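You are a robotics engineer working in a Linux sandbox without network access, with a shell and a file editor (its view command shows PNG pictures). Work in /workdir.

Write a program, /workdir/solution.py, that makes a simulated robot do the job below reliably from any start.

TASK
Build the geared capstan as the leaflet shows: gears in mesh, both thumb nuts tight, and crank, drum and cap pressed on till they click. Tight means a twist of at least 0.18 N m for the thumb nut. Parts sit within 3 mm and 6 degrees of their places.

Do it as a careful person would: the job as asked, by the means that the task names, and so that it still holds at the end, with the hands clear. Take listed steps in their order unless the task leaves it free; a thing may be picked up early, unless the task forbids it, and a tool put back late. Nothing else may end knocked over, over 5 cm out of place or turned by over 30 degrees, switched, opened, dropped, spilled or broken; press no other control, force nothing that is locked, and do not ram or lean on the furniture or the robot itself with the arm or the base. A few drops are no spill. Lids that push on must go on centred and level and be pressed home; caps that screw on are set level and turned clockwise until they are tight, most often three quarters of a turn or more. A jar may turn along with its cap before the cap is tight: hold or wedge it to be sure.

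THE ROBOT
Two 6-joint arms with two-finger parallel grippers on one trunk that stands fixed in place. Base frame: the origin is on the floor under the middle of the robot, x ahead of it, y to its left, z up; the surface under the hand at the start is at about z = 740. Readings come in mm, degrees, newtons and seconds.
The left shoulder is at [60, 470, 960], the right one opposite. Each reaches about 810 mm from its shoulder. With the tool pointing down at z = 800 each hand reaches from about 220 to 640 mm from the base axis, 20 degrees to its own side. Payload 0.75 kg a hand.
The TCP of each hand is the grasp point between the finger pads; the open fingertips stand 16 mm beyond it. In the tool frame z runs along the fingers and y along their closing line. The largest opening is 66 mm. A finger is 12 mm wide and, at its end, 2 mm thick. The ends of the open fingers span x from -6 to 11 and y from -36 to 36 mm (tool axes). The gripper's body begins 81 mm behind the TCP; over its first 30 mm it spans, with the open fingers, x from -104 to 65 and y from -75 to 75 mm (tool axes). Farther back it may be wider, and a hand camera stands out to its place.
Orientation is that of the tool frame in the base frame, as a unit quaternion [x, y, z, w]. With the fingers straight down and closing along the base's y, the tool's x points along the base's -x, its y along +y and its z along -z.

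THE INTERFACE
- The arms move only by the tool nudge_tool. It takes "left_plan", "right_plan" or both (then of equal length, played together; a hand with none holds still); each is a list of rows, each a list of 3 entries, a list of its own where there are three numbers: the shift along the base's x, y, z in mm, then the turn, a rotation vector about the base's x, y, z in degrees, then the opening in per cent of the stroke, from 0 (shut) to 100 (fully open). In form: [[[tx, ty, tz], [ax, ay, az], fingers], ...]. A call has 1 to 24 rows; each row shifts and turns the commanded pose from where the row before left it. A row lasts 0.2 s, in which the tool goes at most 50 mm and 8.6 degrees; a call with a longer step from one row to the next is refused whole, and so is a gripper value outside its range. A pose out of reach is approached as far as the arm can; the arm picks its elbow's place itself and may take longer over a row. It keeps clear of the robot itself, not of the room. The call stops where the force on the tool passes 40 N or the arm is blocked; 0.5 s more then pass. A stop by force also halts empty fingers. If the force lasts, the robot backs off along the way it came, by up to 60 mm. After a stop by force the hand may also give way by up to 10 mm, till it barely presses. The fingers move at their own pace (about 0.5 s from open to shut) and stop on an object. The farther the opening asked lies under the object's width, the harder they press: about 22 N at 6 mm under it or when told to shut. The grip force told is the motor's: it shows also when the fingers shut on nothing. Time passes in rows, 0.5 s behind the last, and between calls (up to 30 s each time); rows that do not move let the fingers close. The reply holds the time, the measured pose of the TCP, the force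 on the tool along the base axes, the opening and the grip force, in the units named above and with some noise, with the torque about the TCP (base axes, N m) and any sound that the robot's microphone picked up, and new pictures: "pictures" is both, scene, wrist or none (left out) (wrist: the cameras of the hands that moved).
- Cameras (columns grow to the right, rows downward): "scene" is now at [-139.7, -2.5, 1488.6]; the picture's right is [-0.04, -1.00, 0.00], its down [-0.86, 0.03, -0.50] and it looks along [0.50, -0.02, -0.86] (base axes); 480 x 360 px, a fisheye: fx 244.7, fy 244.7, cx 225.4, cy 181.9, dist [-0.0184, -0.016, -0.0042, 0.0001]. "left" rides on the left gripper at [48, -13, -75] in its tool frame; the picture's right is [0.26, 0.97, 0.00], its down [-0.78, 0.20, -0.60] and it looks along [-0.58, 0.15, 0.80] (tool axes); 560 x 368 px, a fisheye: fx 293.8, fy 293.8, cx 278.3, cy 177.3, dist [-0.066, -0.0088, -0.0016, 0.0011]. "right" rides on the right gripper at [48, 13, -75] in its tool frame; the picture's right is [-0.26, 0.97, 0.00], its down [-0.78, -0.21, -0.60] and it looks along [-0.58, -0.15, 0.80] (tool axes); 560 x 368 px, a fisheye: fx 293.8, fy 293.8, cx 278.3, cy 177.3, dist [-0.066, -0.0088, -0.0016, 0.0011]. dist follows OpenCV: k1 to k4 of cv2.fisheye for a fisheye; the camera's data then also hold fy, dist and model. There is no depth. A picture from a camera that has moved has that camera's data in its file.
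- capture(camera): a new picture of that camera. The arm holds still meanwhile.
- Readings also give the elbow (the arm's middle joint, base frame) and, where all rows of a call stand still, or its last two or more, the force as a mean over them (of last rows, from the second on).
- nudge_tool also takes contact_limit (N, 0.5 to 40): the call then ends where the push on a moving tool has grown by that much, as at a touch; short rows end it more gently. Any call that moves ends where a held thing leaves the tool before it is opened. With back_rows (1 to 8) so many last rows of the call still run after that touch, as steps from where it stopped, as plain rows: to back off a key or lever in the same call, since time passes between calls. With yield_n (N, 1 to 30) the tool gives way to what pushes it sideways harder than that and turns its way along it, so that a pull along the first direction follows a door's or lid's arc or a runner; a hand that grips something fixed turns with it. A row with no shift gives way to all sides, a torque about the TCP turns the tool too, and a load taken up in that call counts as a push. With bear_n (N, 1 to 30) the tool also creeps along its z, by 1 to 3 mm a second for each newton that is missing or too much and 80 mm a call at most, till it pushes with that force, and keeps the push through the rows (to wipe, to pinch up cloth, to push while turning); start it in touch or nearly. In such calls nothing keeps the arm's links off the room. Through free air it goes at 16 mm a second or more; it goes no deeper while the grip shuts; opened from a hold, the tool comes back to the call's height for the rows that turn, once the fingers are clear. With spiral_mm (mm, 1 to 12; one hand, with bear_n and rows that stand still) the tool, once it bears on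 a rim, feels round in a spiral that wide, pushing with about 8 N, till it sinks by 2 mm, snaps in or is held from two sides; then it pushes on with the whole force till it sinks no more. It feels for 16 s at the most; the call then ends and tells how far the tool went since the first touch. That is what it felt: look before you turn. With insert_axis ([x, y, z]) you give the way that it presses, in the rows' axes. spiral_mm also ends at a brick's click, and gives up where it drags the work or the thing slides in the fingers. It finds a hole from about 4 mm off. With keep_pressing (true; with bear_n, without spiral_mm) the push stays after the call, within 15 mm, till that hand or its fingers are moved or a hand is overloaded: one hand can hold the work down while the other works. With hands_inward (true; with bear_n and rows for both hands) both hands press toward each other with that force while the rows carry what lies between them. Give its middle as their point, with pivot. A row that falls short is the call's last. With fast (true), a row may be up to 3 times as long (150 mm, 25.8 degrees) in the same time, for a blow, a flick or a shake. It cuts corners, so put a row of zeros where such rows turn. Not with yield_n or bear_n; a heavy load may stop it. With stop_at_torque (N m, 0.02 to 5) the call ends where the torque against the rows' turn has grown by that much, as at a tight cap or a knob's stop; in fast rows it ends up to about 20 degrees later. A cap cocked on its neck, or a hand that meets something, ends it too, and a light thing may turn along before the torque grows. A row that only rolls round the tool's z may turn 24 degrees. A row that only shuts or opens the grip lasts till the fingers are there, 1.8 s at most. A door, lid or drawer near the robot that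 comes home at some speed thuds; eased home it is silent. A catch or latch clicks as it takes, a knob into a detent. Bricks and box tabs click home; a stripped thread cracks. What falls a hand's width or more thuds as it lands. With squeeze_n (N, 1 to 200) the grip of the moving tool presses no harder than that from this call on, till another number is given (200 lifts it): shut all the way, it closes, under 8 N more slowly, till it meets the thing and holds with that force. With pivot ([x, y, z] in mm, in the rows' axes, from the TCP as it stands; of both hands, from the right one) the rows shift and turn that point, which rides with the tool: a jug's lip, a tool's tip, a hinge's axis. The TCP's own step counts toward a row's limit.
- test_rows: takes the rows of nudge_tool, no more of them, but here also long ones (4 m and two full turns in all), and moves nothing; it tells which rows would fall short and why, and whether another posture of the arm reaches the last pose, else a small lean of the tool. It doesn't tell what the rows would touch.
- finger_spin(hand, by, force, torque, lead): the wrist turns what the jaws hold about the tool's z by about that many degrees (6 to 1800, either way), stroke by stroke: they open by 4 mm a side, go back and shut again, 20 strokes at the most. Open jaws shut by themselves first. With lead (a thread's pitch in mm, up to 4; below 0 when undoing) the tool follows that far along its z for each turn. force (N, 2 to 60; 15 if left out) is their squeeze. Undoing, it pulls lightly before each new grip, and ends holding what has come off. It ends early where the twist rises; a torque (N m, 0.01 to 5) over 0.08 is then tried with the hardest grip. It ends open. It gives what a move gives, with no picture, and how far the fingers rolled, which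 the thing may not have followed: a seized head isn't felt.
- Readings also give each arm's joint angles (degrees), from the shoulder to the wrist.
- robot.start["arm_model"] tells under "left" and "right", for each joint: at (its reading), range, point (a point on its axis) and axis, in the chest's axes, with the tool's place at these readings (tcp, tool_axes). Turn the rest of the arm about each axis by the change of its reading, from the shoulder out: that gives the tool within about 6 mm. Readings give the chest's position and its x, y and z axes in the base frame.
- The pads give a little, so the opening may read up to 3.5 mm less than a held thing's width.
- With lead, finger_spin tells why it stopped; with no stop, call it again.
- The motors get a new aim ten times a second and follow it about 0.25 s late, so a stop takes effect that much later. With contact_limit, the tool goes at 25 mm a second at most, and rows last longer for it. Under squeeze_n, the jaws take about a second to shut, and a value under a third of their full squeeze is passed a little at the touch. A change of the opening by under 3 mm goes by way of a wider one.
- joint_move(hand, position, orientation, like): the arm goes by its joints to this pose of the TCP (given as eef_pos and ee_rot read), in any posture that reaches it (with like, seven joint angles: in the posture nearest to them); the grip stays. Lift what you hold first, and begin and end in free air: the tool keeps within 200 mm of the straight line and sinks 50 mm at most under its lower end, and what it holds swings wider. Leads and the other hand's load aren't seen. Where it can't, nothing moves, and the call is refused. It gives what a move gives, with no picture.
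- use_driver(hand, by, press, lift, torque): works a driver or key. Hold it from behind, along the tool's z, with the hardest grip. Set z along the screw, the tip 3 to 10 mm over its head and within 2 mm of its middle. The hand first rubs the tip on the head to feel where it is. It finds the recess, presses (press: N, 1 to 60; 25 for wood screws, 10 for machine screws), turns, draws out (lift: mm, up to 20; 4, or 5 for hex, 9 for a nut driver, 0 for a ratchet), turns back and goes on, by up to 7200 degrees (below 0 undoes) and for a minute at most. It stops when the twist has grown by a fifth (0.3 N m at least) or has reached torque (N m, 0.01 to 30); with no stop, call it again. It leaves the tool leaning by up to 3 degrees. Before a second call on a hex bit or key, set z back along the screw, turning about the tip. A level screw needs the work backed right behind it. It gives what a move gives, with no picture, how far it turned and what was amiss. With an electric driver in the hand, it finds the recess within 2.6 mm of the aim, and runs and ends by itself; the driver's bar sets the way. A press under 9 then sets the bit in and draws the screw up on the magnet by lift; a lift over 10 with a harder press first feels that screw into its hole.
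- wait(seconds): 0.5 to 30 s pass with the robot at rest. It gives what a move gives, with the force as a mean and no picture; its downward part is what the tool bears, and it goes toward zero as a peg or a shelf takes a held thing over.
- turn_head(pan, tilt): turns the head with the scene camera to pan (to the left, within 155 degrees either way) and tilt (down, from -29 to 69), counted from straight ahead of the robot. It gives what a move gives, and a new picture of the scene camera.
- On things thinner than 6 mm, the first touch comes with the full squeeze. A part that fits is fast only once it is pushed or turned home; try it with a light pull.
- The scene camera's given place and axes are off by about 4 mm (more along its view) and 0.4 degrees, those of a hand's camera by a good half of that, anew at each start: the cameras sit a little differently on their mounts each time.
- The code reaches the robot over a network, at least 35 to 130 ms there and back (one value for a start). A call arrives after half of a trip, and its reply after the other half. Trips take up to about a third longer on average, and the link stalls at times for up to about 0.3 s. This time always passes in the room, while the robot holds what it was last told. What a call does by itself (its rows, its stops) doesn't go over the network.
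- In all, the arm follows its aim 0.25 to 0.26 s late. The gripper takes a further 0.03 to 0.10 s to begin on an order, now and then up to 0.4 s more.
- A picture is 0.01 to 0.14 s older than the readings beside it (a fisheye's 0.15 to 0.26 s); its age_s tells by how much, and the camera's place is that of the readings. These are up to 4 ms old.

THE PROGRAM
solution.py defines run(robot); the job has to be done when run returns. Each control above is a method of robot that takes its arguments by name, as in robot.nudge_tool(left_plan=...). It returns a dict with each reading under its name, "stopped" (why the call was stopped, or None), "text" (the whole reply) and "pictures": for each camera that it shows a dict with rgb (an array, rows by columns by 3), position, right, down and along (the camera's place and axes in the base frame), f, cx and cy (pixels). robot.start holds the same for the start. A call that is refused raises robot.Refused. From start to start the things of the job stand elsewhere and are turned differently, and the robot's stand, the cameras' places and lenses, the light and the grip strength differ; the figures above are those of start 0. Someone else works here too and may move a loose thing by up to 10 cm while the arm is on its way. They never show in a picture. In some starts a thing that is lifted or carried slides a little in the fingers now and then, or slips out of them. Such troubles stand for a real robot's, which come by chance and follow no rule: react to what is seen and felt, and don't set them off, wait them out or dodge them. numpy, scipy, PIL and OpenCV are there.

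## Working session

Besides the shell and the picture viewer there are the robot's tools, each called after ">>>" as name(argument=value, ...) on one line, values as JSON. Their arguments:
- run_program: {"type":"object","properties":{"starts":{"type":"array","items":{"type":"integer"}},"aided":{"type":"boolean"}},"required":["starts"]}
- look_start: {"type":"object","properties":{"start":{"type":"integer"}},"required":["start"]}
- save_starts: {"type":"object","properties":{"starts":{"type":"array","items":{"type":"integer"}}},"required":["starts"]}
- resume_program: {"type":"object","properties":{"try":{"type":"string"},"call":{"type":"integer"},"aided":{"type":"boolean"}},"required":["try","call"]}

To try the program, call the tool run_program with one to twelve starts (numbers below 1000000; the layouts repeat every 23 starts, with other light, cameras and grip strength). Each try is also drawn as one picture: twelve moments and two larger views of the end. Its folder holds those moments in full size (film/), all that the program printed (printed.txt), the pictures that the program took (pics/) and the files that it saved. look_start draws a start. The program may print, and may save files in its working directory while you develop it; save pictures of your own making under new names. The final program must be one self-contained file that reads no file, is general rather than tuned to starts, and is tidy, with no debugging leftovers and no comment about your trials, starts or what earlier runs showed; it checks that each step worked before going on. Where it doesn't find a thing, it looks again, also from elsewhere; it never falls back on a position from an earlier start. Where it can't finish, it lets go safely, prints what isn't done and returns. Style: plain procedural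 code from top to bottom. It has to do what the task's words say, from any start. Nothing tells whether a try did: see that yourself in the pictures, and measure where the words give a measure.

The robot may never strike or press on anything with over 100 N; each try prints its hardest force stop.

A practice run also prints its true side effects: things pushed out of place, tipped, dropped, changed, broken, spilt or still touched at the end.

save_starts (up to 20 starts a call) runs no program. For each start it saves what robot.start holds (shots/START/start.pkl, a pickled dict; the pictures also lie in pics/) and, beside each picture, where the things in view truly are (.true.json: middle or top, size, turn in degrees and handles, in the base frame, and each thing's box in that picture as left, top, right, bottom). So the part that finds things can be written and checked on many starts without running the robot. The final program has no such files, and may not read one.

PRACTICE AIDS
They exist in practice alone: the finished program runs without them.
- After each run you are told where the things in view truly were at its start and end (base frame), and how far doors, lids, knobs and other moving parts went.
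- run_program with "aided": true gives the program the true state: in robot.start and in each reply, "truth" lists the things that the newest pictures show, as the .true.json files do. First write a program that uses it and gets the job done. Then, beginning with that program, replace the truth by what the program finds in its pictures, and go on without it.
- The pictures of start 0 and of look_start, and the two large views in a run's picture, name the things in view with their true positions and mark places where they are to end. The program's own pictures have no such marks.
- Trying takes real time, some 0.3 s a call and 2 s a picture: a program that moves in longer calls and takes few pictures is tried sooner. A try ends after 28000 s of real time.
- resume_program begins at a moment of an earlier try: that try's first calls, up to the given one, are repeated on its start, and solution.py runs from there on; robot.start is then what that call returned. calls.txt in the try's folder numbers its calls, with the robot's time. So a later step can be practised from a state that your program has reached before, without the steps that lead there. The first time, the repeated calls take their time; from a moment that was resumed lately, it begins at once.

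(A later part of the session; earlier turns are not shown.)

```bash
cd /workdir; cat src/80_build* src/90_main*
```

```text
# ---------------------------------------------------------------- building

# The leaflet's steps: the part, its pin's y towards the crank end, the pin's tip and the seat.
STEPS = [("short spacer", -18, 52.3, 12), ("long spacer", -54, 47.3, 12),
         ("pinion", 54, 47.3, 12), ("blue gear", 18, 52.3, 12),
         ("yellow gear", -18, 52.3, 23), ("output gear", -54, 47.3, 34),
         ("pillar", 100, 69.5, 12), ("pillar", -100, 69.5, 12), ("bridge bar", 0, 69.5, 46),
         ("thumb nut", 100, 69.5, 55), ("thumb nut", -100, 69.5, 55),
         ("crank", 54, 64.8, 57), ("drum", -54, 64.8, 57), ("cap", -54, 103, 96)]
PRESSED = "crank", "drum", "cap"
ALONG_PINS = -90 * DEG  # the hand's heading on the plate, its fingers across the row of pins
THREAD, PITCH = 6.0, 1.0
FULL_THREAD = THREAD / PITCH * 2 * np.pi


def over_pin(job, step, height):
    """The tool pose that holds the builder's part on its pin's line."""
    arm, foot = job.builder, np.array([0, step.y, height])
    tool = holding_at(arm, foot, ALONG_PINS)
    if step.name == "bridge bar":
        tool = pose(foot, turn(-wrapped(yaw_of(tool @ arm.grip), np.pi) * UP)) @ pose(-foot) @ tool
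    return job.plate.frame @ tool


def held_foot(job, step):
    """Where the held part's foot is from the foot of its pin."""
    return on_plate(job, job.builder.held.frame)[:3, 3] - [0, step.y, 0]


def clicked(job):
    """Whether this step's part has been heard to click home, and has not popped off since."""
    return job.sounds[-1:] == ["snap"]


def check_over_plate(job):
    """Measures the held part and the plate in one picture."""
    measure_plate(job, check_grip(job, job.builder))


def line_up(job, step):
    """Brings the held part just over its pin."""
    arm = job.builder
    travel(job, arm, over_pin(job, step, step.tip + 22))
    check_over_plate(job)
    goal = over_pin(job, step, step.tip + 2.5)
    move(job, arm, goal, 5)
    settle(job, arm, goal, arm.grip[:3, 3], (1, 1.5, 0.4 if step.name == "bridge bar" else 0.9))


def seek_pin(job, step):
    """Feels for the pin with the held part, bearing lightly, until the part has sunk on it."""
    arm, goal = job.builder, over_pin(job, step, step.tip - 0.5)
    aside, force = np.zeros(2), 3.5
    across = unit(np.cross(UP, goal[:3, 3] - arm.shoulder))[:2]
    for index, offset in enumerate((0, 0, 0, 0, 1.2, 1.2, -1.2, -1.2, 2.4, 2.4, -2.4, -2.4)):
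        rock = min(2.5 * index, 3 + abs(offset))
        r = bear(job, arm, goal, force, aside + 2 * offset * across, rock)
        height = held_foot(job, step)[2]
        tell(job, arm, r, "seek")
        if height < step.tip - 2.5 or clicked(job):
            return
        force = min(force + 1, 6)
        if height > step.tip - 1:
            aside += 0.7 * ((goal @ arm.grip)[:2, 3] + offset * across - arm.held.frame[:2, 3])
    raise Trouble(f"the {step.name} does not find its pin")


def slide_down(job, step, seat):
    """Guides the held part down its pin, rocking and twisting it where it sticks."""
    arm, foot, stuck = job.builder, held_foot(job, step), 0
    start = nudged(over_pin(job, step, 0), np.r_[job.plate.frame[:3, :2] @ foot[:2], 0, 0, 0])
    height = foot[2]
    while height > seat + 1 and stuck < (6 if height > seat + 3 else 1):
        aim = max(height - (2 if stuck else 9), seat)
        r = bear(job, arm, raised(start, aim), 3 + stuck, rock=2.0 * (stuck > 0),
                 twist=4 * DEG * stuck)
        tell(job, arm, r, "slide")
        before, height = height, held_foot(job, step)[2]
        stuck = stuck + 1 if before - height < 1.5 else 0
    if height > seat + 3:
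        raise Trouble(f"the {step.name} does not go down to its seat")


def press_home(job, step):
    """Presses the held part harder and harder until it has clicked."""
    arm = job.builder
    for force in (6, 8, 11, 14):
        if length(held_foot(job, step)[:2]) > 5:
            raise Trouble(f"the {step.name} has missed its peg")
        r = bear(job, arm, raised(true_tool(arm), -0.5), force, rock=0 if clicked(job) else 1.5)
        tell(job, arm, r, "press")
        if clicked(job):
            return
    if "snap" not in job.sounds:
        raise Trouble(f"the {step.name} does not click")
    job.sounds.append("snap")  # it has clicked before, and gives no more


def around_nut(job, step, heading, tips):
    """The tool pose with the nut between the pads and the fingertips this far above its foot."""
    axes = tool_axes(heading)
    foot = step.seat + THREAD * max(1 - step.turned / FULL_THREAD, 0)
    return job.plate.frame @ pose([0, step.y, foot + tips] - axes @ [step.pad, 0, 16], axes)


def roll(job, step, angle, tips=5.5, **options):
    """Rolls the hand clockwise about the stud."""
    arm, stride = job.builder, (24 if options.get("fast") else 8) * DEG
    angles = np.linspace(0, angle, int(np.ceil(abs(angle) / stride - 1e-6)) + 1)[1:]
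    headings = heading_of(on_plate(job, true_tool(arm))) - angles
    path = [readings_for(arm, around_nut(job, step, heading, tips)) for heading in headings]
    return steer(job, arm, path, touching=True, **options)


def regrip_nut(job, step):
    """Opens, rolls the wrist back, centres the hand on the stud by sight and shuts again.

    A nut that runs free is taken on the wrist's axis, so that it does not shove the plate about;
    near its seat it is taken in the middle of the pads, so that it does not roll off them.
    """
    arm = job.builder
    step.pad = 0.3 if step.turned < FULL_THREAD - 270 * DEG else PAD_X
    set_opening(job, arm, 50)
    roll(job, step, -95 * DEG - arm.joints[5], fast=True)
    measure_plate(job, look(job, arm))
    goal = around_nut(job, step, heading_of(on_plate(job, true_tool(arm))), 5.5)
    settle(job, arm, goal, (step.pad, 0, 10), (1, 1.5, 1.5))
    set_opening(job, arm, 0)
    if abs(arm.width + 1 - GRIPS[step.name][0]) > 3:
        raise Trouble("the fingers have missed the thumb nut")


def stroke(job, step, angle, **options):
    """Turns the gripped nut, and tells whether its twist has stopped the hand."""
    arm = job.builder
    before = arm.joints[5]
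    reply = roll(job, step, angle, **options)
    step.turned += arm.joints[5] - before
    job.note("stroke", step.turned / DEG, (arm.joints[5] - before) / DEG, reply["left_moment"], reply["left_wrist_force"], arm.width, carry(inverse(job.plate.frame) @ true_tool(arm), [PAD_X, 0, 16]), (reply["stopped"] or "")[:60], [(t['yaw'], t['centre'][2]) for t in reply.get('truth') or [] if t['name'] == 'thumb nut' and length(t['centre'][:2] - true_tool(arm)[:2, 3]) < 30])
    return bool(reply["stopped"])


def start_nut(job, step):
    """Sets the held nut on its stud and gives it a first turn, so that the thread takes."""
    slide_down(job, step, step.seat + THREAD)
    check_over_plate(job)
    miss = held_foot(job, step) - (step.seat + THREAD) * UP
    job.note("nut on", held_foot(job, step), tilt_of(job.builder.held.frame) / DEG)
    if length(miss) > 3.5 or tilt_of(job.builder.held.frame) > 15 * DEG:
        raise Trouble("the thumb nut is not level on its stud")
    stroke(job, step, 60 * DEG, tips=2, stop_at_torque=0.17)


def screw_down(job, step):
    """Turns the nut down its stud until its twist has stopped two strokes, then nips it up.

    The pads bite best once on each of the rim's twelve facets, so no stroke is shorter than one.
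    """
    arm, nut, stops = job.builder, job.builder.held, 0
    if not step.turned:
        start_nut(job, step)
    arm.held, nut.seat = None, pose((0, step.y, step.seat + THREAD / 2))
    for _ in range(26):
        regrip_nut(job, step)
        left = FULL_THREAD - step.turned
        stopped = stroke(job, step, np.clip(left + 45 * DEG, 40 * DEG, 184 * DEG),
                         stop_at_torque=0.17 if left > 184 * DEG else 0.14)
        stops = stops + 1 if stopped and step.turned > FULL_THREAD - 90 * DEG else 0
        if stops == 2:
            break
    else:
        raise Trouble("the thumb nut does not get tight")
    for _ in range(2):
        regrip_nut(job, step)
        stroke(job, step, 40 * DEG, stop_at_torque=0.22)


def look_at_pin(job, part, step):
    """Looks from above whether the part is on its pin, and notes how it sits there."""
    arm = job.builder
    seated = Record(name=part.name, frame=job.plate.frame @ pose((0, step.y, step.seat)))
    goal = above(arm, grasp_pose(seated, yaw_of(job.plate.frame) + ALONG_PINS, 0))
    if length(step_between(goal, true_tool(arm))[:3]) > 15:
        arm.opening = opening_for(part)
        travel(job, arm, goal)
    view = look(job, arm)
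    measure_plate(job, view)
    part.seat = measure_on_pin(job, view, part, step)
    if part.seat is not None:
        part.seat = pose((0, step.y, part.seat[2, 3]), turn(yaw_of(part.seat) * UP))
        put_plate(job, job.plate.frame)
    return part.seat is not None


def mount(job, part, step):
    """Puts a part on its pin unless it is on it, drives it home, lets go and checks it."""
    arm = job.builder
    if part.seat is None:
        pick_up(job, arm, part)
        line_up(job, step)
        seek_pin(job, step)
    else:
        set_opening(job, arm, opening_for(part))
        close_on(job, arm, part, grasp_for(job, arm, part, near=true_tool(arm)))
        part.seat = None
    if part.name == "thumb nut":
        screw_down(job, step)
    elif part.name in PRESSED:
        press_home(job, step)
    else:
        slide_down(job, step, step.seat)
    part.seat = pose((0, step.y, step.seat), turn(yaw_of(on_plate(job, part.frame)) * UP))
    let_go(job, arm)
    if not look_at_pin(job, part, step):
        raise lost(part, "is not seen on its pin")
    if part.seat[2, 3] > step.seat + 3.5:
        raise Trouble(f"the {part.name} sits too high")
    if part.name in PRESSED and not clicked(job):
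        raise Trouble(f"the {part.name} has popped off again")
    part.seat[2, 3] = step.seat


# ---------------------------------------------------------------- the job

def new_job(robot):
    """A thing's name is that of its present shape, and differs from its kind once it has fallen."""
    plate, leaflet, *parts = things = [
        Record(kind=name, name=name, frame=None, seat=None, last_place=None)
        for name in ("bedplate", "leaflet", *(step[0] for step in STEPS))]
    arms = [new_arm(name, robot.start) for name in ("left", "right")]
    return Record(robot=robot, arms=arms, builder=arms[0], plate=plate, leaflet=leaflet,
                  parts=parts, things=things, clutter=np.zeros(GRID.shape[:2]), sounds=[],
                  surveyed=False)


def free_hands(job):
    """Lifts both hands off whatever they touch, and puts down what they hold."""
    for arm in job.arms:
        if not arm.held and arm.opening < 1:
            set_opening(job, arm, max(arm.width + 13, 45))
        if true_tool(arm)[2, 3] < TABLE + 130:
            move(job, arm, above(arm, true_tool(arm), 60), 8, touching=True)
    for arm in job.arms:
        if arm.held:
            set_down(job, arm)


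def persist(job, work, *arguments):
    """Does a piece of work, and begins it anew with free hands where something goes amiss."""
    for attempt in range(10):
        try:
            if attempt:
                free_hands(job)
            return work(job, attempt > 0, *arguments)
        except Trouble as trouble:
            print(f"Setback: {trouble}.")
            job.note("SETBACK", trouble)
            last = trouble
    raise last


def get_ready(job, again):
    """Finds the plate, calibrates the arms on it, finds the parts and draws the plate near."""
    if not job.surveyed:
        for arm in job.arms:
            move(job, arm, rest_pose(arm), 35)
        read_scene(job)
        views = calibrate(job)
        study_fixtures(job, views)
        survey(job, job.plate.frame[:3, 3], 490, [sort_colours(job, view) for view in views])
        job.surveyed = True
        job.mark()
    elif again:
        find_plate(job)
    draw_plate_near(job)


def next_part(job, kind):
    """The loose part of this kind that is handiest for the builder."""
    loose = [part for part in job.parts if part.kind == kind and part.seat is None]
    return min(loose, key=lambda part: distance_from(job.builder.shoulder, part))


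def do_step(job, again, part, step):
    """Fetches a part and mounts it; after a setback, looks first where things have got to."""
    if again:
        find_plate(job)
        place = part.last_place if part.frame is None else part.frame[:3, 3]
        pin = carry(job.plate.frame, [0, step.y, 0])
        if place is not None and length((place - pin)[:2]) < 40:
            if not look_at_pin(job, part, step):
                part.last_place, part.frame = place, None
    if part.seat is None:
        if part.frame is None:
            find(job, part)
        bring(job, part)
    mount(job, part, step)


def fit_part(job, name, y, tip, seat):
    step = Record(name=name, y=job.crank_end * y, tip=tip, seat=seat, turned=0.0, pad=PAD_X)
    job.sounds = []
    persist(job, do_step, next_part(job, name), step)


def run(robot):
    job, to_do = new_job(robot), list(STEPS)
    try:
        persist(job, get_ready)
        while to_do:
            fit_part(job, *to_do[0])
            to_do.pop(0)
        print("The capstan is built.")
    except Trouble as trouble:
        print(f"Giving up: {trouble}. Not fitted: {', '.join(step[0] for step in to_do)}.")
    try:
        free_hands(job)
        for arm in job.arms:
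            park(job, arm)
    except Trouble as trouble:
        print(f"The hands could not be drawn back: {trouble}.")
```

```bash
cd /workdir; cat src/10_head* src/20_arm*
```

```text
"""Builds the geared capstan from its loose parts, in the order of the leaflet.

The left arm builds; the right arm brings over what the left cannot reach.  Things are found and
measured by fitting their outlines to the hand cameras' pictures, and the same fits calibrate
the arms, whose readings are some degrees off.  Lengths are in mm and angles in radians; a pose
is a 4 x 4 matrix in the base frame, and a thing's origin is the middle of its foot.
"""
from itertools import product
from types import SimpleNamespace as Record

import cv2
import numpy as np
from scipy.optimize import least_squares
from scipy.spatial.transform import Rotation

DEG = np.pi / 180
TABLE = 740.0
UP = np.array([0.0, 0.0, 1.0])
X_AXIS, Y_AXIS = np.eye(3)[:2]


class Trouble(Exception):
    """A step did not work out."""


def lost(part, reason):
    """Keeps only the place where a part was last known to be, and returns the trouble."""
    part.last_place, part.frame, part.seat = part.frame[:3, 3], None, None
    return Trouble(f"the {part.name} {reason}")


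# ---------------------------------------------------------------- geometry

def turn(vector):
    """The rotation matrix of a rotation vector."""
    return cv2.Rodrigues(np.asarray(vector, float))[0]


def turn_vector(matrix):
    return Rotation.from_matrix(matrix).as_rotvec()


def pose(position=(0, 0, 0), rotation=np.eye(3)):
    result = np.eye(4)
    result[:3, :3], result[:3, 3] = rotation, position
    return result


def on_table(x, y, yaw=0.0):
    return pose((x, y, TABLE), turn(yaw * UP))


def inverse(frame):
    return pose(-frame[:3, :3].T @ frame[:3, 3], frame[:3, :3].T)


def carry(frame, points):
    """Points given in a frame, in the frame's parent."""
    return np.asarray(points, float) @ frame[:3, :3].T + frame[:3, 3]


def nudged(frame, step):
    """The frame shifted by step[:3] and turned about its origin by step[3:]."""
    return pose(frame[:3, 3] + step[:3], turn(step[3:6]) @ frame[:3, :3])


def raised(frame, height):
    return pose(frame[:3, 3] + height * UP, frame[:3, :3])


def step_between(start, end):
    return np.r_[end[:3, 3] - start[:3, 3], turn_vector(end[:3, :3] @ start[:3, :3].T)]


def yaw_of(frame):
    return np.arctan2(frame[1, 0], frame[0, 0])


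def upright_on_table(frame):
    return on_table(*frame[:2, 3], yaw_of(frame))


def tilt_of(frame):
    return np.arccos(np.clip(frame[2, 2], -1, 1))


def wrapped(angle, period=2 * np.pi):
    return (angle + period / 2) % period - period / 2


def length(vectors):
    return np.linalg.norm(vectors, axis=-1)


def unit(vectors):
    return vectors / (length(vectors)[..., None] + 1e-12)


def outward(angles):
    """Level unit vectors at these angles."""
    angles = np.asarray(angles, float)
    return np.stack([np.cos(angles), np.sin(angles), np.zeros_like(angles)], -1)


def tool_axes(yaw, lean=0.0):
    """Fingers down, the camera behind them looking along yaw, the tips leaning ahead."""
    return turn(yaw * UP) @ turn((np.pi - lean) * Y_AXIS)


# ---------------------------------------------------------------- the arms

UPPER_ARM, FOREARM, HAND = 305.85, 300.0, 199.8
FULL_OPENING = 66.0
# The wrist's pitch is kept well off zero, where its other two joints would flip over.
JOINT_LOW = np.array([-172, -85, -5, -60, 14, -170]) * DEG
JOINT_HIGH = np.array([172, 80.2, 160, 60, 122, 170]) * DEG
STIFFNESS = np.array([43, 265, 227, 10, 37, 10]) * 1000.0  # N mm for each radian of lag
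# An arm's errors: six joint offsets, the sag of shoulder, elbow and wrist, a shift of its base.
ERROR_MEAN = np.r_[np.zeros(6), 0.7 * DEG, 0, 0, 0, 0, 0]
ERROR_SPREAD = np.r_[np.array([2, 2, 2, 3.5, 3, 3, 0.4, 0.5, 0.3]) * DEG, 5, 5, 6]


def new_arm(name, start):
    side = 1 if name == "left" else -1
    model = start["arm_model"][name]
    camera_axes = np.array([[0.2561 * side, -0.776, -0.5764],
                            [0.9666, 0.2056 * side, 0.1526 * side],
                            [0.0, -0.5962, 0.8028]])
    arm = Record(name=name, side=side, error=ERROR_MEAN.copy(), held=None, grip=None,
                 shoulder=np.round(np.add(model["point"][1], start["chest position"]), -1),
                 mount=pose((47.8, -12.8 * side, -74.8),
                            Rotation.from_matrix(camera_axes).as_matrix()),
                 mounts=[], opening=FULL_OPENING)
    arm.mount_as_built = arm.mount
    read_arm(arm, start)
    arm.lag = 0.3 * droop(arm.joints)
    return arm


def read_arm(arm, reply):
    reading = pose(reply[arm.name + "_eef_pos"],
                   Rotation.from_quat(reply[arm.name + "_ee_rot"]).as_matrix())
    arm.joints = joints_for(arm, reading)
    arm.width = reply[arm.name + "_width"]
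    if arm.held:
        arm.held.frame = true_tool(arm) @ arm.grip


def chain(arm, joints):
    """The tool's pose, and a point and the axis of each joint."""
    rotation, axes, frames = np.eye(3), [], []
    for angle, axis in zip(joints, (UP, Y_AXIS, Y_AXIS, UP, Y_AXIS, UP)):
        axes.append(rotation @ axis)
        rotation = rotation @ turn(angle * axis)
        frames.append(rotation)
    elbow = arm.shoulder + UPPER_ARM * frames[1][:, 2]
    wrist = elbow + FOREARM * frames[2][:, 2]
    points = np.array([arm.shoulder, arm.shoulder, elbow, wrist, wrist, wrist])
    return pose(wrist + HAND * rotation[:, 2], rotation), points, np.array(axes)


def joints_for(arm, tool):
    """Joint angles, elbow up, for a tool pose; the arm is stretched if that is too far."""
    wrist = tool[:3, 3] - HAND * tool[:3, 2] - arm.shoulder
    cosine = (wrist @ wrist - UPPER_ARM ** 2 - FOREARM ** 2) / (2 * UPPER_ARM * FOREARM)
    bend = np.arccos(np.clip(cosine, -1, 1))
    waist = np.arctan2(wrist[1], wrist[0])
    lift = (np.arctan2(length(wrist[:2]), wrist[2])
            - np.arctan2(FOREARM * np.sin(bend), UPPER_ARM + FOREARM * cosine))
    rest = (turn(waist * UP) @ turn((lift + bend) * Y_AXIS)).T @ tool[:3, :3]
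    twist = wrapped(np.arctan2(rest[1, 2], rest[0, 2]), np.pi)
    rest = turn(-twist * UP) @ rest
    return np.array([waist, lift, bend, twist, np.arctan2(rest[0, 2], rest[2, 2]),
                     np.arctan2(rest[1, 0], rest[1, 1])])


def offset_terms(joints):
    """How each joint's true angle depends on the first nine errors."""
    upper = np.sin(joints[1])
    fore = np.sin(joints[1] + joints[2])
    hand = np.sin(joints[1] + joints[2] + joints[4])
    terms = np.eye(6, 9)
    terms[1, 6], terms[2, 7], terms[4, 8] = 0.7 * upper + 0.4 * fore, fore, hand
    return terms


def true_tool(arm, joints=None):
    """Where the tool truly is at these joint readings."""
    joints = arm.joints if joints is None else joints
    tool = chain(arm, joints + offset_terms(joints) @ arm.error[:9])[0]
    tool[:3, 3] += arm.error[9:]
    return tool


def readings_for(arm, tool):
    """The joint readings at which the tool truly has this pose."""
    joints = joints_for(arm, pose(tool[:3, 3] - arm.error[9:], tool[:3, :3]))
    return joints - offset_terms(joints - arm.error[:6]) @ arm.error[:9]


def reaches(arm, tool, least_bend=18 * DEG):
    joints = readings_for(arm, tool)
    return (np.all(joints > JOINT_LOW) and np.all(joints < JOINT_HIGH)
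            and min(joints[2], joints[2] + arm.error[2]) > least_bend)


def joint_effects(points, axes, about):
    """Shift of a point on the tool, and the tool's turn, for each joint's turn."""
    return np.vstack([np.cross(axes, about - points).T, axes.T])


def droop(joints):
    """How far gravity pulls each joint from its command."""
    upper, fore, hand = np.sin(np.cumsum(joints[[1, 2, 4]]))
    return np.array([0, 1.05 * upper + 0.6 * fore, 0.6 * fore, 0, 0.3 * hand, 0]) * DEG


def friction_band(joints):
    """How far each joint's command must lead before the joint follows."""
    return np.array([0.3, 0.32, 0.28, 0.16, 0.2, 0.36]) * DEG + np.abs(droop(joints)) / 3


# ---------------------------------------------------------------- motion

def call(job, control, **arguments):
    """Uses one of the robot's controls and takes in its readings."""
    try:
        reply = getattr(job.robot, control)(**arguments)
    except job.robot.Refused as refusal:
        raise Trouble(f"the robot refused {control}: {refusal}") from refusal
    if "clock" in reply:
        for arm in job.arms:
            read_arm(arm, reply)
    job.sounds += [sound for sound in ("snap", "pop") if sound in reply.get("heard", "")]
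    job.log(control, arguments, reply)
    return reply


def row(arm, step=np.zeros(6)):
    return [step[:3].tolist(), (step[3:] / DEG).tolist(), 100 * arm.opening / FULL_OPENING]


def play(job, arm, rows, **options):
    """Plays the rows, in as many calls as they need, up to a stop."""
    for first in range(0, len(rows), 24):
        reply = call(job, "nudge_tool", **{arm.name + "_plan": rows[first:first + 24]}, **options)
        if reply["stopped"]:
            break
    return reply


def steer(job, arm, path, touching=False, push=np.zeros(6), **options):
    """Moves through a list of joint readings, leading each joint by its friction and the push.

    The lag is how far the command is ahead of the joints.  In free air, most of what they miss
    is put down to the model and made up for from then on; in touch, it is what presses.
    """
    last, lag, rows = arm.joints, arm.lag, []
    command = chain(arm, last + lag - droop(last))[0]
    for joints in path:
        band = friction_band(joints)
        lag = np.clip(lag + (joints - last) * band / (0.03 * DEG), -band, band)
        lag = np.where(push > 0, band + push, lag)
        aim = chain(arm, joints + lag - droop(joints))[0]
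        step = step_between(command, aim)
        share = max(length(step[:3]) / 45, length(step[3:]) / (8.4 * DEG))
        count = int(share / (3 if options.get("fast") else 1)) + 1
        rows += [row(arm, step / count)] * count
        command, last = aim, joints
    reply = play(job, arm, rows, **options)
    arm.lag = lag + (last - arm.joints) * (1 if touching else 0.3)
    if reply["stopped"]:
        arm.lag = np.zeros(6)
    if arm.held and arm.width < GRIPS[arm.held.name][0] - 8:
        part, arm.held = arm.held, None
        raise lost(part, "has slipped out of the fingers")
    if reply["stopped"] and not touching:
        raise Trouble(f"the {arm.name} arm was stopped: {reply['stopped']}")
    return reply


def line(arm, start, end, stride):
    """Joint readings along a straight line between two true poses."""
    step = step_between(start, end)
    count = int(max(length(step[:3]) / stride, length(step[3:]) / (7.5 * DEG))) + 1
    return [readings_for(arm, nudged(start, step * (index + 1) / count)) for index in range(count)]


def move(job, arm, goal, stride=25, **options):
    return steer(job, arm, line(arm, true_tool(arm), goal, stride), **options)


def settle(job, arm, goal, point=(0, 0, 0), within=(1, 1, 0.9)):
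    """Works a point of the tool to its place in the goal, to about (aside, up, degrees)."""
    for slack in (1, 1, 1, 1.2, 1.5, 1.8, 2, 2):
        tool = true_tool(arm)
        miss = np.r_[carry(goal, point) - carry(tool, point), step_between(tool, goal)[3:]]
        if np.all([length(miss[:2]), abs(miss[2]), length(miss[3:]) / DEG]
                  < np.multiply(slack, within)):
            return
        _, points, axes = chain(arm, arm.joints + arm.error[:6])
        effects = joint_effects(points, axes, carry(tool, point))
        weights = np.r_[np.array([1, 1, 0.5]) / 0.3, np.full(3, 2 / (within[2] * DEG))]
        step = np.linalg.solve(effects, miss)
        free = np.abs(step) > np.r_[0.02, 0.02, 0.04, np.full(3, 0.4 * within[2])] * DEG
        step = np.zeros(6)
        step[free] = np.linalg.lstsq(effects[:, free] * weights[:, None], miss * weights)[0]
        steer(job, arm, [arm.joints + step])


def bear(job, arm, goal, force, aside=(0, 0), rock=0.0, twist=0.0):
    """Presses down at a pose by shoulder and elbow alone, which keeps the hand upright.

    The wrist shifts the fingertips aside, and rocks and twists them so that nothing sticks.
    """
    tool, points, axes = chain(arm, arm.joints + arm.error[:6])
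    effects = joint_effects(points, axes, carry(tool, [0, 0, 25]))
    joints = readings_for(arm, goal)
    joints[3:5] += np.linalg.solve(effects[:2, 3:5], aside)
    phases = np.linspace(0, 2 * np.pi, 11 if rock or twist else 3)[1:]
    path = np.tile(joints, (len(phases), 1))
    path[:, 4] += rock / length(effects[:2, 4]) * np.sin(2 * phases)
    path[:, 5] += twist * np.sin(phases)
    push = -force * effects[2] / STIFFNESS * [0, 1, 1, 0, 0, 0]
    return steer(job, arm, path, touching=True, push=push)


def set_opening(job, arm, opening, **options):
    arm.opening = float(np.clip(opening, 0, FULL_OPENING))
    return play(job, arm, [row(arm)] * 2, **options)
```

```bash
cd /workdir; ls runs | tail -60 | tr '\n' ' '; echo; grep -h "held cap" runs/03[1-8]*/notes.txt | cut -c1-140 | head -60
```

```text
027_start26 028_start119 028_start126 028_start129 028_start140 029_start143 029_start145 029_start146 029_start147 029_start148 029_start157 030_start230 030_start231 030_start242 030_start243 030_start245 030_start246 030_start247 030_start248 030_start250 030_start252 031_start242 031_start243 031_start246 032_start231 032_start242 032_start243 032_start246 033_start460 033_start461 033_start462 033_start463 033_start464 033_start465 033_start466 033_start467 033_start468 033_start469 033_start470 033_start471 034_start463 034_start471 035_start463 035_start472 035_start473 035_start474 035_start475 035_start476 035_start477 035_start478 035_start479 035_start480 035_start481 035_start482 036_start481 037_start479 038_start464 038_start471 038_start479 038_start481 
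[750] held cap 0.95 [-1.36  0.22 -0.84 -0.05 -0.71  1.  ]
[768] held cap 0.88 [-0.12 -0.06  0.74 -0.04  1.15 -0.25]
[742] held cap 1.0 [-0.09  0.06 -0.43 -0.01 -1.55 -0.08]
[767] held cap 0.84 [-0.75  0.02  0.03 -0.03  0.81  0.09]
[797] held cap 0.8 [ 0.25 -0.05 -0.18  0.03 -0.13 -0.24]
[818] held cap 0.88 [-0.1   0.12  0.19 -0.1   0.41  0.11]
[689] held cap 0.98 [ 0.    0.18 -0.95 -0.06 -0.09  0.07]
[709] held cap 0.88 [-0.59  0.04  1.06  0.01  0.01  0.18]
[720] held cap 0.9 [-0.25 -0.06 -0.15  0.05  1.16  0.04]
[737] held cap 0.85 [-0.68  0.02  0.85 -0.04  0.71  0.05]
[782] held cap 0.98 [ 0.67  0.09 -0.33 -0.05 -0.68  0.75]
[797] held cap 0.8 [ 1.35  0.02  0.34 -0.05  1.46  0.04]
[733] held cap 0.94 [-0.41 -0.05  0.4   0.01 -0.56 -0.24]
[748] held cap 0.91 [ 0.1   0.09  1.   -0.03  0.37  0.13]
[779] held cap 0.93 [-0.3  -0.03  0.26  0.01 -0.52 -0.04]
[795] held cap 0.91 [-0.55  0.    1.19  0.03  0.34  0.12]
[710] held cap 0.86 [ 1.17 -0.02 -0.26 -0.19  2.65  0.05]
[718] held cap 0.62 [-0.55  0.13 -0.29 -0.07  3.32  2.35]
[748] held cap 0.87 [ 0.59  0.01  1.38 -0.06  1.1   0.02]
[671] held cap 0.89 [-0.04 -0.   -0.46  0.   -0.34  0.01]
[689] held cap 0.94 [-2.16  0.15  2.08 -0.03 -1.72  1.88]
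[697] held cap 0.81 [ 0.28 -0.17 -0.27  0.05 -2.04 -0.23]
[714] held cap 0.85 [-0.27  0.19 -0.07 -0.03  0.32  0.85]
[729] held cap 0.86 [-1.03 -0.13  0.47  0.01 -1.23 -0.71]
[744] held cap 0.94 [-0.32  0.03  1.43  0.08 -0.78  0.3 ]
[727] held cap 0.73 [-0.69 -0.07 -0.18 -0.1  -3.1  -0.49]
[744] held cap 0.81 [-0.07  0.02  1.02 -0.07  1.55  0.04]
[702] held cap 0.96 [-0.01 -0.09  0.09  0.04 -0.27 -0.15]
[718] held cap 0.84 [-1.05  0.06  0.39 -0.07  1.22  0.27]
[744] held cap 1.0 [-0.42  0.15 -1.55 -0.07 -0.53  1.17]
[759] held cap 0.84 [ 0.6   0.08  1.02 -0.    0.1   0.19]
[807] held cap 0.37 [ 0.4  -0.03  0.35  0.01  0.38 -0.1 ]
[842] held cap 0.85 [-0.53  0.02  0.75  0.   -0.16 -0.06]
[711] held cap 0.92 [-0.05 -0.05  0.64 -0.03 -0.45 -0.16]
[727] held cap 0.85 [ 0.32 -0.02  1.92  0.03 -0.33  0.12]
[672] held cap 0.56 [ 0.81 -0.21 -0.27  0.08  0.17 -0.4 ]
[688] held cap 0.86 [-0.43 -0.07  1.24 -0.05  1.15  0.01]
[705] held cap 0.91 [ 0.01  0.17 -0.11 -0.1  -1.07  1.22]
[721] held cap 0.91 [ 0.21 -0.03  0.93  0.07  0.35  0.05]
[746] held cap 0.9 [ 0.25  0.06 -0.13  0.11  1.53 -0.05]
[763] held cap 0.91 [-0.69  0.12  1.26  0.01  0.21  0.65]
[758] held cap 0.87 [ 0.14  0.11  0.39 -0.01 -0.13 -0.33]
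[775] held cap 0.77 [-0.74  0.05  0.28 -0.04  1.52  0.24]
[918] held cap 0.73 [ 0.02 -0.04  0.71  0.01  0.41  0.11]
[933] held cap 0.84 [-0.34  0.13  0.61  0.01 -0.5   0.26]
[744] held cap 0.76 [-0.38  0.    0.83  0.04 -0.74  0.04]
[760] held cap 0.9 [-0.12  0.02  0.09 -0.06  0.45  0.11]
[851] held cap 0.89 [-0.14  0.04  0.71 -0.03  0.4   0.18]
[730] held cap 0.9 [-0.76 -0.11 -4.16 -0.24 -1.98 -1.9 ]
[751] held cap 0.94 [ 1.7   0.06  0.56 -0.03  1.54 -0.1 ]
[718] held cap 1.0 [-0.61 -0.06  0.65 -0.14 -1.38 -0.71]
[733] held cap 0.8 [-1.04 -0.02  1.4  -0.02  0.33 -0.11]
[767] held cap 0.21 [ 1.97  0.33 -1.83 -0.09  1.07 -2.12]
[774] held cap 0.17 [-1.14  0.12 -0.55 -0.01 -0.28 -0.77]
[799] held cap 0.93 [ 0.98  0.14  0.45  0.02 -0.21  0.26]
[751] held cap 0.74 [ 0.35 -0.12  0.87  0.03 -0.55 -0.01]
[768] held cap 0.91 [-0.14  0.15  0.84  0.05 -0.59  0.43]
[703] held cap 0.9 [-0.06  0.11 -0.22  0.    0.62  0.3 ]
```

```bash
cd /workdir; cat src/40_sight*; cat src/30_shapes*
```

```text
# ---------------------------------------------------------------- pictures

# A finger in the tool frame, y counted from its pad: convex pieces, and edges that stand out.
FINGER = [np.array(corners) for corners in (
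    [[7, 0, 16], [-1.7, 0, 16], [8.2, 2.3, 16], [-1.7, 2.3, 16], [20.3, 28.3, -44.3],
     [8, 2, -39.3], [-26, 6.9, -51.3], [-26, 28, -51.3], [17, 5, -49.3]],
    [[x, y, z] for y in (8.4, 23) for x, z in ((24.8, -61.7), (29.6, -59.7), (31.6, -54.9),
                                                (29.6, -50.1), (24.8, -48.1), (8, -44.3))],
    [[-26, 6.9, -51.3], [-26, 28, -51.3], [26.2, 8.4, -59.3], [26.2, 23, -59.3],
     [26.2, 8.4, -84], [26.2, 23, -84], [-26, 26.7, -74.3], [-26, 23, -74.3]])]
FINGER_EDGES = [((6.37, 0.27, 16.15), (-1.73, 0.18, 16.0), 0.2, 0.8),
                ((-1.73, 0.18, 16.0), (-26.04, 6.93, -51.3), 0.05, 0.8),
                ((20.26, 28.27, -44.3), (8.2, 2.29, 15.7), 0.5, 0.9)]


def new_view(picture, frame):
    """A picture from a camera with this pose; blind marks the pixels that show nothing."""
    image = cv2.GaussianBlur(picture["rgb"].astype(np.float32), (0, 0), 0.7)
    middle = np.array([picture["cx"], picture["cy"]])
    rows, columns = np.indices(image.shape[:2])
    blind = np.hypot(columns - middle[0], rows - middle[1]) > 0.95 * picture["f"]
    blind[:3] = blind[-3:] = blind[:, :3] = blind[:, -3:] = True
    return Record(image=image, frame=frame, focal=picture["f"], middle=middle, blind=blind,
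                  bending=np.r_[picture["dist"][::-1], 1])


def hand_view(arm, picture):
    view = new_view(picture, true_tool(arm) @ arm.mount)
    view.arm, view.joints, view.rim = arm, arm.joints, view.blind
    view.gap = max(arm.width, 0)
    mask_fingers(view)
    return view


def mask_fingers(view):
    mask = np.zeros(view.rim.shape, np.uint8)
    for piece, side in product(FINGER, (-1, 1)):
        points = carry(inverse(view.arm.mount), (piece + [0, view.gap / 2, 0]) * [1, side, 1])
        points[:, 2] = np.maximum(points[:, 2], 0.5)
        flat = (points[:, :2] / points[:, 2:]).astype(np.float32)
        hull = points[cv2.convexHull(flat, returnPoints=False)[:, 0]]
        border = np.linspace(hull, np.roll(hull, -1, axis=0), 8, endpoint=False, axis=1)
        fill(mask, through_lens(view, border.reshape(-1, 3)), 1)
    view.blind = view.rim | (cv2.dilate(mask, np.ones((7, 7), np.uint8)) > 0)


def through_lens(view, points):
    off_axis = np.hypot(points[..., 0], points[..., 1]) + 1e-9
    angle = np.arctan2(off_axis, points[..., 2])
    bent = np.polyval(view.bending, np.minimum(angle, 1.3) ** 2) * angle
    return points[..., :2] * (view.focal * bent / off_axis)[..., None] + view.middle


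def project(view, points):
    return through_lens(view, (points - view.frame[:3, 3]) @ view.frame[:3, :3])


def at_height(view, pixels, height):
    """Where the rays of these pixels meet a level plane; far off if they do not."""
    flat = (np.asarray(pixels, float) - view.middle) / view.focal
    angle = bent = length(flat)
    for _ in range(6):
        angle = bent / np.polyval(view.bending, np.minimum(angle, 1.3) ** 2)
    rays = np.concatenate([unit(flat) * np.sin(angle)[..., None], np.cos(angle)[..., None]], -1)
    rays = rays @ view.frame[:3, :3].T
    eye = view.frame[:3, 3]
    return eye + rays * ((height - eye[2]) / np.minimum(rays[..., 2:], -1e-3))


def fill(canvas, pixels, value):
    cv2.fillPoly(canvas, [np.round(pixels * 8).astype(np.int32)], value, cv2.LINE_8, 3)


def pick(layer, pixels):
    """A layer's values at the nearest pixels."""
    columns, rows = np.moveaxis(np.round(pixels).astype(int), -1, 0)
    return layer[np.clip(rows, 0, layer.shape[0] - 1), np.clip(columns, 0, layer.shape[1] - 1)]


def height_map(view, things):
    """For each pixel, the height at which its ray first meets one of the things."""
    rings = []
    for thing in things:
        for piece in SHAPES[thing.name]:
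            points = carry(thing.frame, piece.rings)
            rings += zip(points[..., 2].mean(axis=1), project(view, points))
    heights = np.full(view.blind.shape, -np.inf, np.float32)
    for height, pixels in sorted(rings, key=lambda ring: ring[0]):
        if height < view.frame[2, 3]:
            fill(heights, pixels, height)
    return heights


def edge_pixels(view, points, vectors):
    """Pixels, outward normals and lengths of edges in the picture."""
    pixels = project(view, points)
    along = (project(view, points + 0.1 * vectors) - pixels) * 10
    return pixels, unit(along[:, ::-1] * [-1, 1]), length(along)


def seen_from(view, frame):
    return Record(**{**vars(view), "frame": frame})


def outline(view, thing, cover=None):
    """The thing's edges that show, in its own frame; cover is the height map of the others."""
    local = seen_from(view, inverse(thing.frame) @ view.frame)
    points, vectors = silhouette(SHAPES[thing.name], local.frame[:3, 3])
    pixels, normals, lengths = edge_pixels(local, points, vectors)
    own = height_map(local, [Record(name=thing.name, frame=pose())])
    free = (lengths > 0.05) & (pick(own, pixels + 2 * normals) < points[:, 2] + 0.5)
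    if cover is not None:
        free &= (np.maximum(pick(cover, pixels + 2 * normals), pick(cover, pixels - 2 * normals))
                 < carry(thing.frame, points)[:, 2] + 1.5)
    return points[free], vectors[free]


def finger_outline(gap):
    points, vectors = [], []
    for (start, end, first, last), side in product(FINGER_EDGES, (-1, 1)):
        start, end = (np.array([start, end]) + [0, gap / 2, 0]) * [1, side, 1]
        count = int(length(end - start) * (last - first) / 1.5)
        points.append(start + np.linspace(first, last, count)[:, None] * (end - start))
        vectors.append(np.tile(1.5 * side * unit(end - start), (count, 1)))
    return np.vstack(points), np.vstack(vectors)


# ---------------------------------------------------------------- fitting outlines

def find_edges(view, pixels, normals, window, contrast=None):
    """How far along each normal the clearest edge lies, and how clear it is from 0 to 1."""
    steps = np.arange(-window - 1.5, window + 1.6, 0.5)
    colours = 0
    for aside in (-0.7, 0.7):
        start = pixels + aside * normals[:, ::-1] * [-1, 1]
        where = (start[:, None] + normals[:, None] * steps[:, None]).astype(np.float32)
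        colours = colours + cv2.remap(view.image, where, None, cv2.INTER_LINEAR,
                                      borderMode=cv2.BORDER_REPLICATE) / 2
    slopes = (colours[:, 4:] - colours[:, :-4]) / 2
    slopes = length(slopes) if contrast is None else slopes @ contrast
    before, here, after = slopes[:, :-2], slopes[:, 1:-1], slopes[:, 2:]
    offsets = steps[3:-3] + 0.25 * (before - after) / np.minimum(before - 2 * here + after, -1e-6)
    clearness = np.clip(1 - 4 / np.maximum(here, 1e-6), 0, 1) * (here >= np.maximum(before, after))
    merit = clearness * here / (1 + (steps[3:-3] / window) ** 2)
    best = np.arange(len(pixels)), merit.argmax(axis=1)
    return np.where(clearness[best] > 0, offsets[best], 0), clearness[best]


def pixel_effects(view, points, normals, origin):
    """How each edge moves along its normal as the thing shifts, and turns about the origin."""
    pixels = project(view, points)
    shifts = np.stack([np.sum((project(view, points + 0.01 * axis) - pixels) * normals, 1) * 100
                       for axis in np.eye(3)], 1)
    return np.hstack([shifts, np.cross(points - origin, shifts)])


def fit_edges(view, frame, edges_at, expected, covariance, windows, blind, contrast=None):
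    """Draws a frame's edges onto those of the picture, with a prior about the expected frame.

    A seventh unknown is how much the picture swells the outline.  The result tells the frame,
    the share of the edges in sight that was found (also in the worse of the frame's two level
    directions), their length, and the picture's evidence.
    """
    prior = np.diag(np.r_[np.zeros(6), 1 / 0.25 ** 2])
    prior[:6, :6] = np.linalg.inv(covariance)
    swell = 0.0
    for window in windows:
        points, vectors = edges_at(frame)
        pixels, normals, lengths = edge_pixels(seen_from(view, inverse(frame) @ view.frame),
                                               points, vectors)
        free = ~(pick(blind, pixels + 2 * normals) | pick(blind, pixels - 2 * normals))
        if free.sum() < 6:
            return Record(frame=frame, found=0.0, least_found=0.0, extent=0.0)
        points, pixels, normals, lengths = points[free], pixels[free], normals[free], lengths[free]
        offsets, clearness = find_edges(view, pixels, normals, window, contrast)
        seen = pixels + offsets[:, None] * normals
        worth = clearness * ~pick(blind, seen) * np.minimum(lengths, 6) / 6 / 0.35 ** 2
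        for tolerance in np.maximum(np.array([0.5, 0.3, 0.2, 0.2]) * window, 0.5):
            spots = carry(frame, points)
            misses = np.sum((seen - project(view, spots)) * normals, 1) - swell
            effects = np.c_[pixel_effects(view, spots, normals, frame[:3, 3]), np.ones(len(seen))]
            weighted = effects.T * worth / (1 + (misses / tolerance) ** 2) ** 2
            evidence, pull = weighted @ effects, weighted @ misses
            step = np.linalg.solve(evidence + prior,
                                   pull - prior @ np.r_[step_between(expected, frame), swell])
            frame, swell = nudged(frame, step), swell + step[6]
    hits = (np.abs(misses) < 0.9) & (clearness > 0.2)
    facing = lengths[:, None] * unit(effects[:, :3] @ frame[:3, :2]) ** 2
    return Record(frame=frame, found=np.average(hits, weights=lengths), extent=lengths.sum(),
                  least_found=np.min(hits @ facing / (facing.sum(axis=0) + 5)),
                  evidence=evidence[:6, :6])


def edge_layers(view, blur):
    """For eight directions, how much each pixel looks like an edge with that normal."""
    image = cv2.GaussianBlur(view.image, (0, 0), blur)
    right, down = (cv2.Sobel(image, cv2.CV_32F, *order, scale=(1 + blur) / 12)
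                   for order in ((1, 0), (0, 1)))
    whole = np.sum(right ** 2 + down ** 2, -1)
    layers = []
    for across, up, _ in outward(np.arange(8) * np.pi / 8):
        part = np.sum((float(across) * right + float(up) * down) ** 2, -1)
        layers.append((part / (whole + 1e-3)) ** 3 * part / (part + 60))
    layers = np.stack(layers, -1)
    layers[view.blind] = 0.25
    return layers


def level_shifts(reach, stride):
    ticks = np.arange(-(reach // stride), reach // stride + 1) * stride
    return np.array([(x, y, 0) for x in ticks for y in ticks if np.hypot(x, y) <= reach])


def search(view, thing, layers, reach, stride, turns=(0,), cover=None):
    """The score and pose of the thing, shifted and turned so that it meets the most edges."""
    shifts, best = level_shifts(reach, stride), (-1, thing.frame)
    for angle in turns:
        frame = nudged(thing.frame, np.r_[0, 0, 0, angle * UP])
        points, vectors = outline(view, Record(name=thing.name, frame=frame), cover)
        if len(points) < 6:
            continue
        points = carry(frame, points)
        _, normals, lengths = edge_pixels(view, points, vectors @ frame[:3, :3].T)
        chosen = np.searchsorted(np.cumsum(lengths), np.linspace(0, lengths.sum(), 82)[1:-1])
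        heading = np.round(np.arctan2(*normals[chosen].T[::-1]) * 8 / np.pi).astype(int) % 8
        values = pick(layers, project(view, points[chosen] + shifts[:, None]))
        scores = values[:, np.arange(len(chosen)), heading].mean(axis=1)
        if scores.max() > best[0]:
            best = scores.max(), nudged(frame, np.r_[shifts[scores.argmax()], 0, 0, 0])
    return best


# ---------------------------------------------------------------- shapes

def solid(rings, rim=False, boxy=False):
    """A solid from its level outlines, foot first; with rim, its top stands out from its side.

    Its columns (middle, half sides, rounding, top) stand for it when clearance is reckoned.
    """
    fine, columns = [rings[0]], []
    for low, high in zip(rings, rings[1:]):
        count = int(np.ceil((high[0, 2] - low[0, 2]) / 1.5))
        fine += list(np.linspace(low, high, max(count, 1) + 1)[1:])
        both = np.vstack([low, high])[:, :2]
        half = np.ptp(both, axis=0) / 2
        if count:
            columns.append([*(both.min(axis=0) + half), *(half * boxy), half.max() * (not boxy),
                            high[0, 2]])
    rings = np.array(fine)
    ahead = np.roll(rings, -1, axis=1)
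    return Record(rings=rings, ahead=ahead, middles=(rings[:-1] + ahead[1:]) / 2, rim=rim,
                  normals=np.cross(ahead[1:] - rings[:-1], rings[1:] - ahead[:-1]), columns=columns)


def turned(*profile, at=(0, 0), rim=False):
    """A round solid from (radius, height) or, for a gear's rim, (radius, height, teeth)."""
    toothed = any(len(level) > 2 for level in profile)
    sides = 192 if toothed else 48 if profile[0][0] > 5 else 24
    angles = np.arange(sides) * 2 * np.pi / sides
    rings = []
    for radius, height, *teeth in profile:
        cut = np.zeros(sides)
        if teeth:
            pitch = 2 * np.pi / teeth[0]
            cut = np.interp(np.abs(wrapped(angles, pitch)) / pitch, *TOOTH)
        rings.append(outward(angles) * (radius - cut)[:, None] + [*at, height])
    return solid(rings, rim)


def hole(radius, height, y=0):
    return turned((radius, height), at=(0, y), rim=True)


def block(*profile, slant=0, rim=False):
    """A solid from rectangles (half x, half y, height), which may move along x with height."""
    corners = np.array([[1, -1, 0], [1, 1, 0], [-1, 1, 0], [-1, -1, 0], [1, -1, 0]])
    square = np.vstack([np.linspace(start, end, count, endpoint=False)
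                        for start, end, count in zip(corners, corners[1:], (80, 24, 80, 24))])
    return solid([square * [half_x, half_y, 0] + [slant * height, 0, height]
                  for half_x, half_y, height in profile], rim, True)


def silhouette(shape, eye):
    """Middles and vectors of the edges that part a shape's front from its back."""
    middles, vectors = [], []
    for piece in shape:
        facing = (np.sum((eye - piece.middles) * piece.normals, axis=-1) > 0).astype(int)
        top = np.full(piece.rings.shape[1], int(eye[2] > piece.rings[-1, 0, 2]))
        level = np.diff(np.vstack([0 * top, facing, top]), axis=0)
        if piece.rim:
            level[-1] = top
        upright = np.roll(facing, 1, axis=1) - facing
        for sense, start, end in ((level, piece.rings, piece.ahead),
                                  (upright, piece.rings[:-1], piece.rings[1:])):
            edge = sense != 0
            middles.append((start[edge] + end[edge]) / 2)
            vectors.append((end[edge] - start[edge]) * sense[edge][:, None])
    return np.vstack(middles), np.vstack(vectors)


TOOTH = (0.1, 0.3), (0, 4.1)
PLATE_TOP = 12.0
PINS = {100: 69.5, 54: 47.3, 18: 52.3, -18: 52.3, -54: 47.3, -100: 69.5}
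WHEEL = (25.6, 0, 24), (25.6, 8.5, 24)
DOUBLE_GEAR = [turned(*WHEEL, (13.6, 8.5, 12), (13.6, 20.5, 12)), hole(2.95, 20.5)]
SHAPES = {
    "bedplate": [block((42, 120, 3.4), (42, 120, 10.2), (40.2, 118.2, PLATE_TOP))] + [
        turned((2.85, PLATE_TOP), (2.85, top - 1), (2.2, top), at=(0, y))
        for y, top in PINS.items()],
    "leaflet": [block(*((97 - 0.362 * z, 210, z) for z in np.linspace(0, 265, 14)), slant=0.14)],
    "short spacer": [turned((7.4, 0), (7.4, 11), rim=True), hole(2.95, 11)],
    "long spacer": [turned((7.4, 0), (7.4, 22), rim=True), hole(2.95, 22)],
    "pinion": [turned((13.6, 0, 12), (13.6, 8.7, 12), (7.8, 8.7), (7.8, 43.5), (3.8, 43.5),
                      (3.8, 51.8), (2.8, 52.8))],
    "blue gear": DOUBLE_GEAR,
    "yellow gear": DOUBLE_GEAR,
    "output gear": [turned(*WHEEL, (7.8, 8.5), (7.8, 21.3), (3.8, 21.3), (3.8, 29.8), (2.8, 30.8))],
    "pillar": [turned((7.8, 0), (7.8, 33.7)), hole(2.95, 33.7)],
    "bridge bar": [block((15, 116, 0), (15, 116, 8.8), rim=True)] + [
        hole(8.6 if abs(y) == 54 else 3.55, 8.8, y) for y in PINS],
    "thumb nut": [turned((9.3, 0), (12.9, 3.6), (12.9, 13.8)), hole(2.95, 13.8)],
    "upturned nut": [turned((12.9, 0), (12.9, 10)), turned((6.5, 10), (6.5, 13.8), rim=True),
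                     hole(3.9, 13.8)],
    "nut on edge": [block(*((5, 12.9 * np.sin(angle), 12.9 * (1 - np.cos(angle)))
                            for angle in np.linspace(0.1, np.pi - 0.1, 15)))],
    "crank": [turned((19.8, 0), (19.8, 11.4)),
              turned((4, 11.4), (5.7, 26.4), (3.7, 29), at=(12.8, 0))],
    "drum": [turned((18.9, 0), (18.9, 9), (11.3, 14), (11.3, 25), (16.85, 29.7), (16.85, 38),
                    (2.95, 38), (2.95, 45), (2.2, 46))],
    "cap": [turned((11, 0), (11, 10), (10.2, 11.6), (7.8, 13.9), (4.4, 15.3), (1, 15.8))],
}
```

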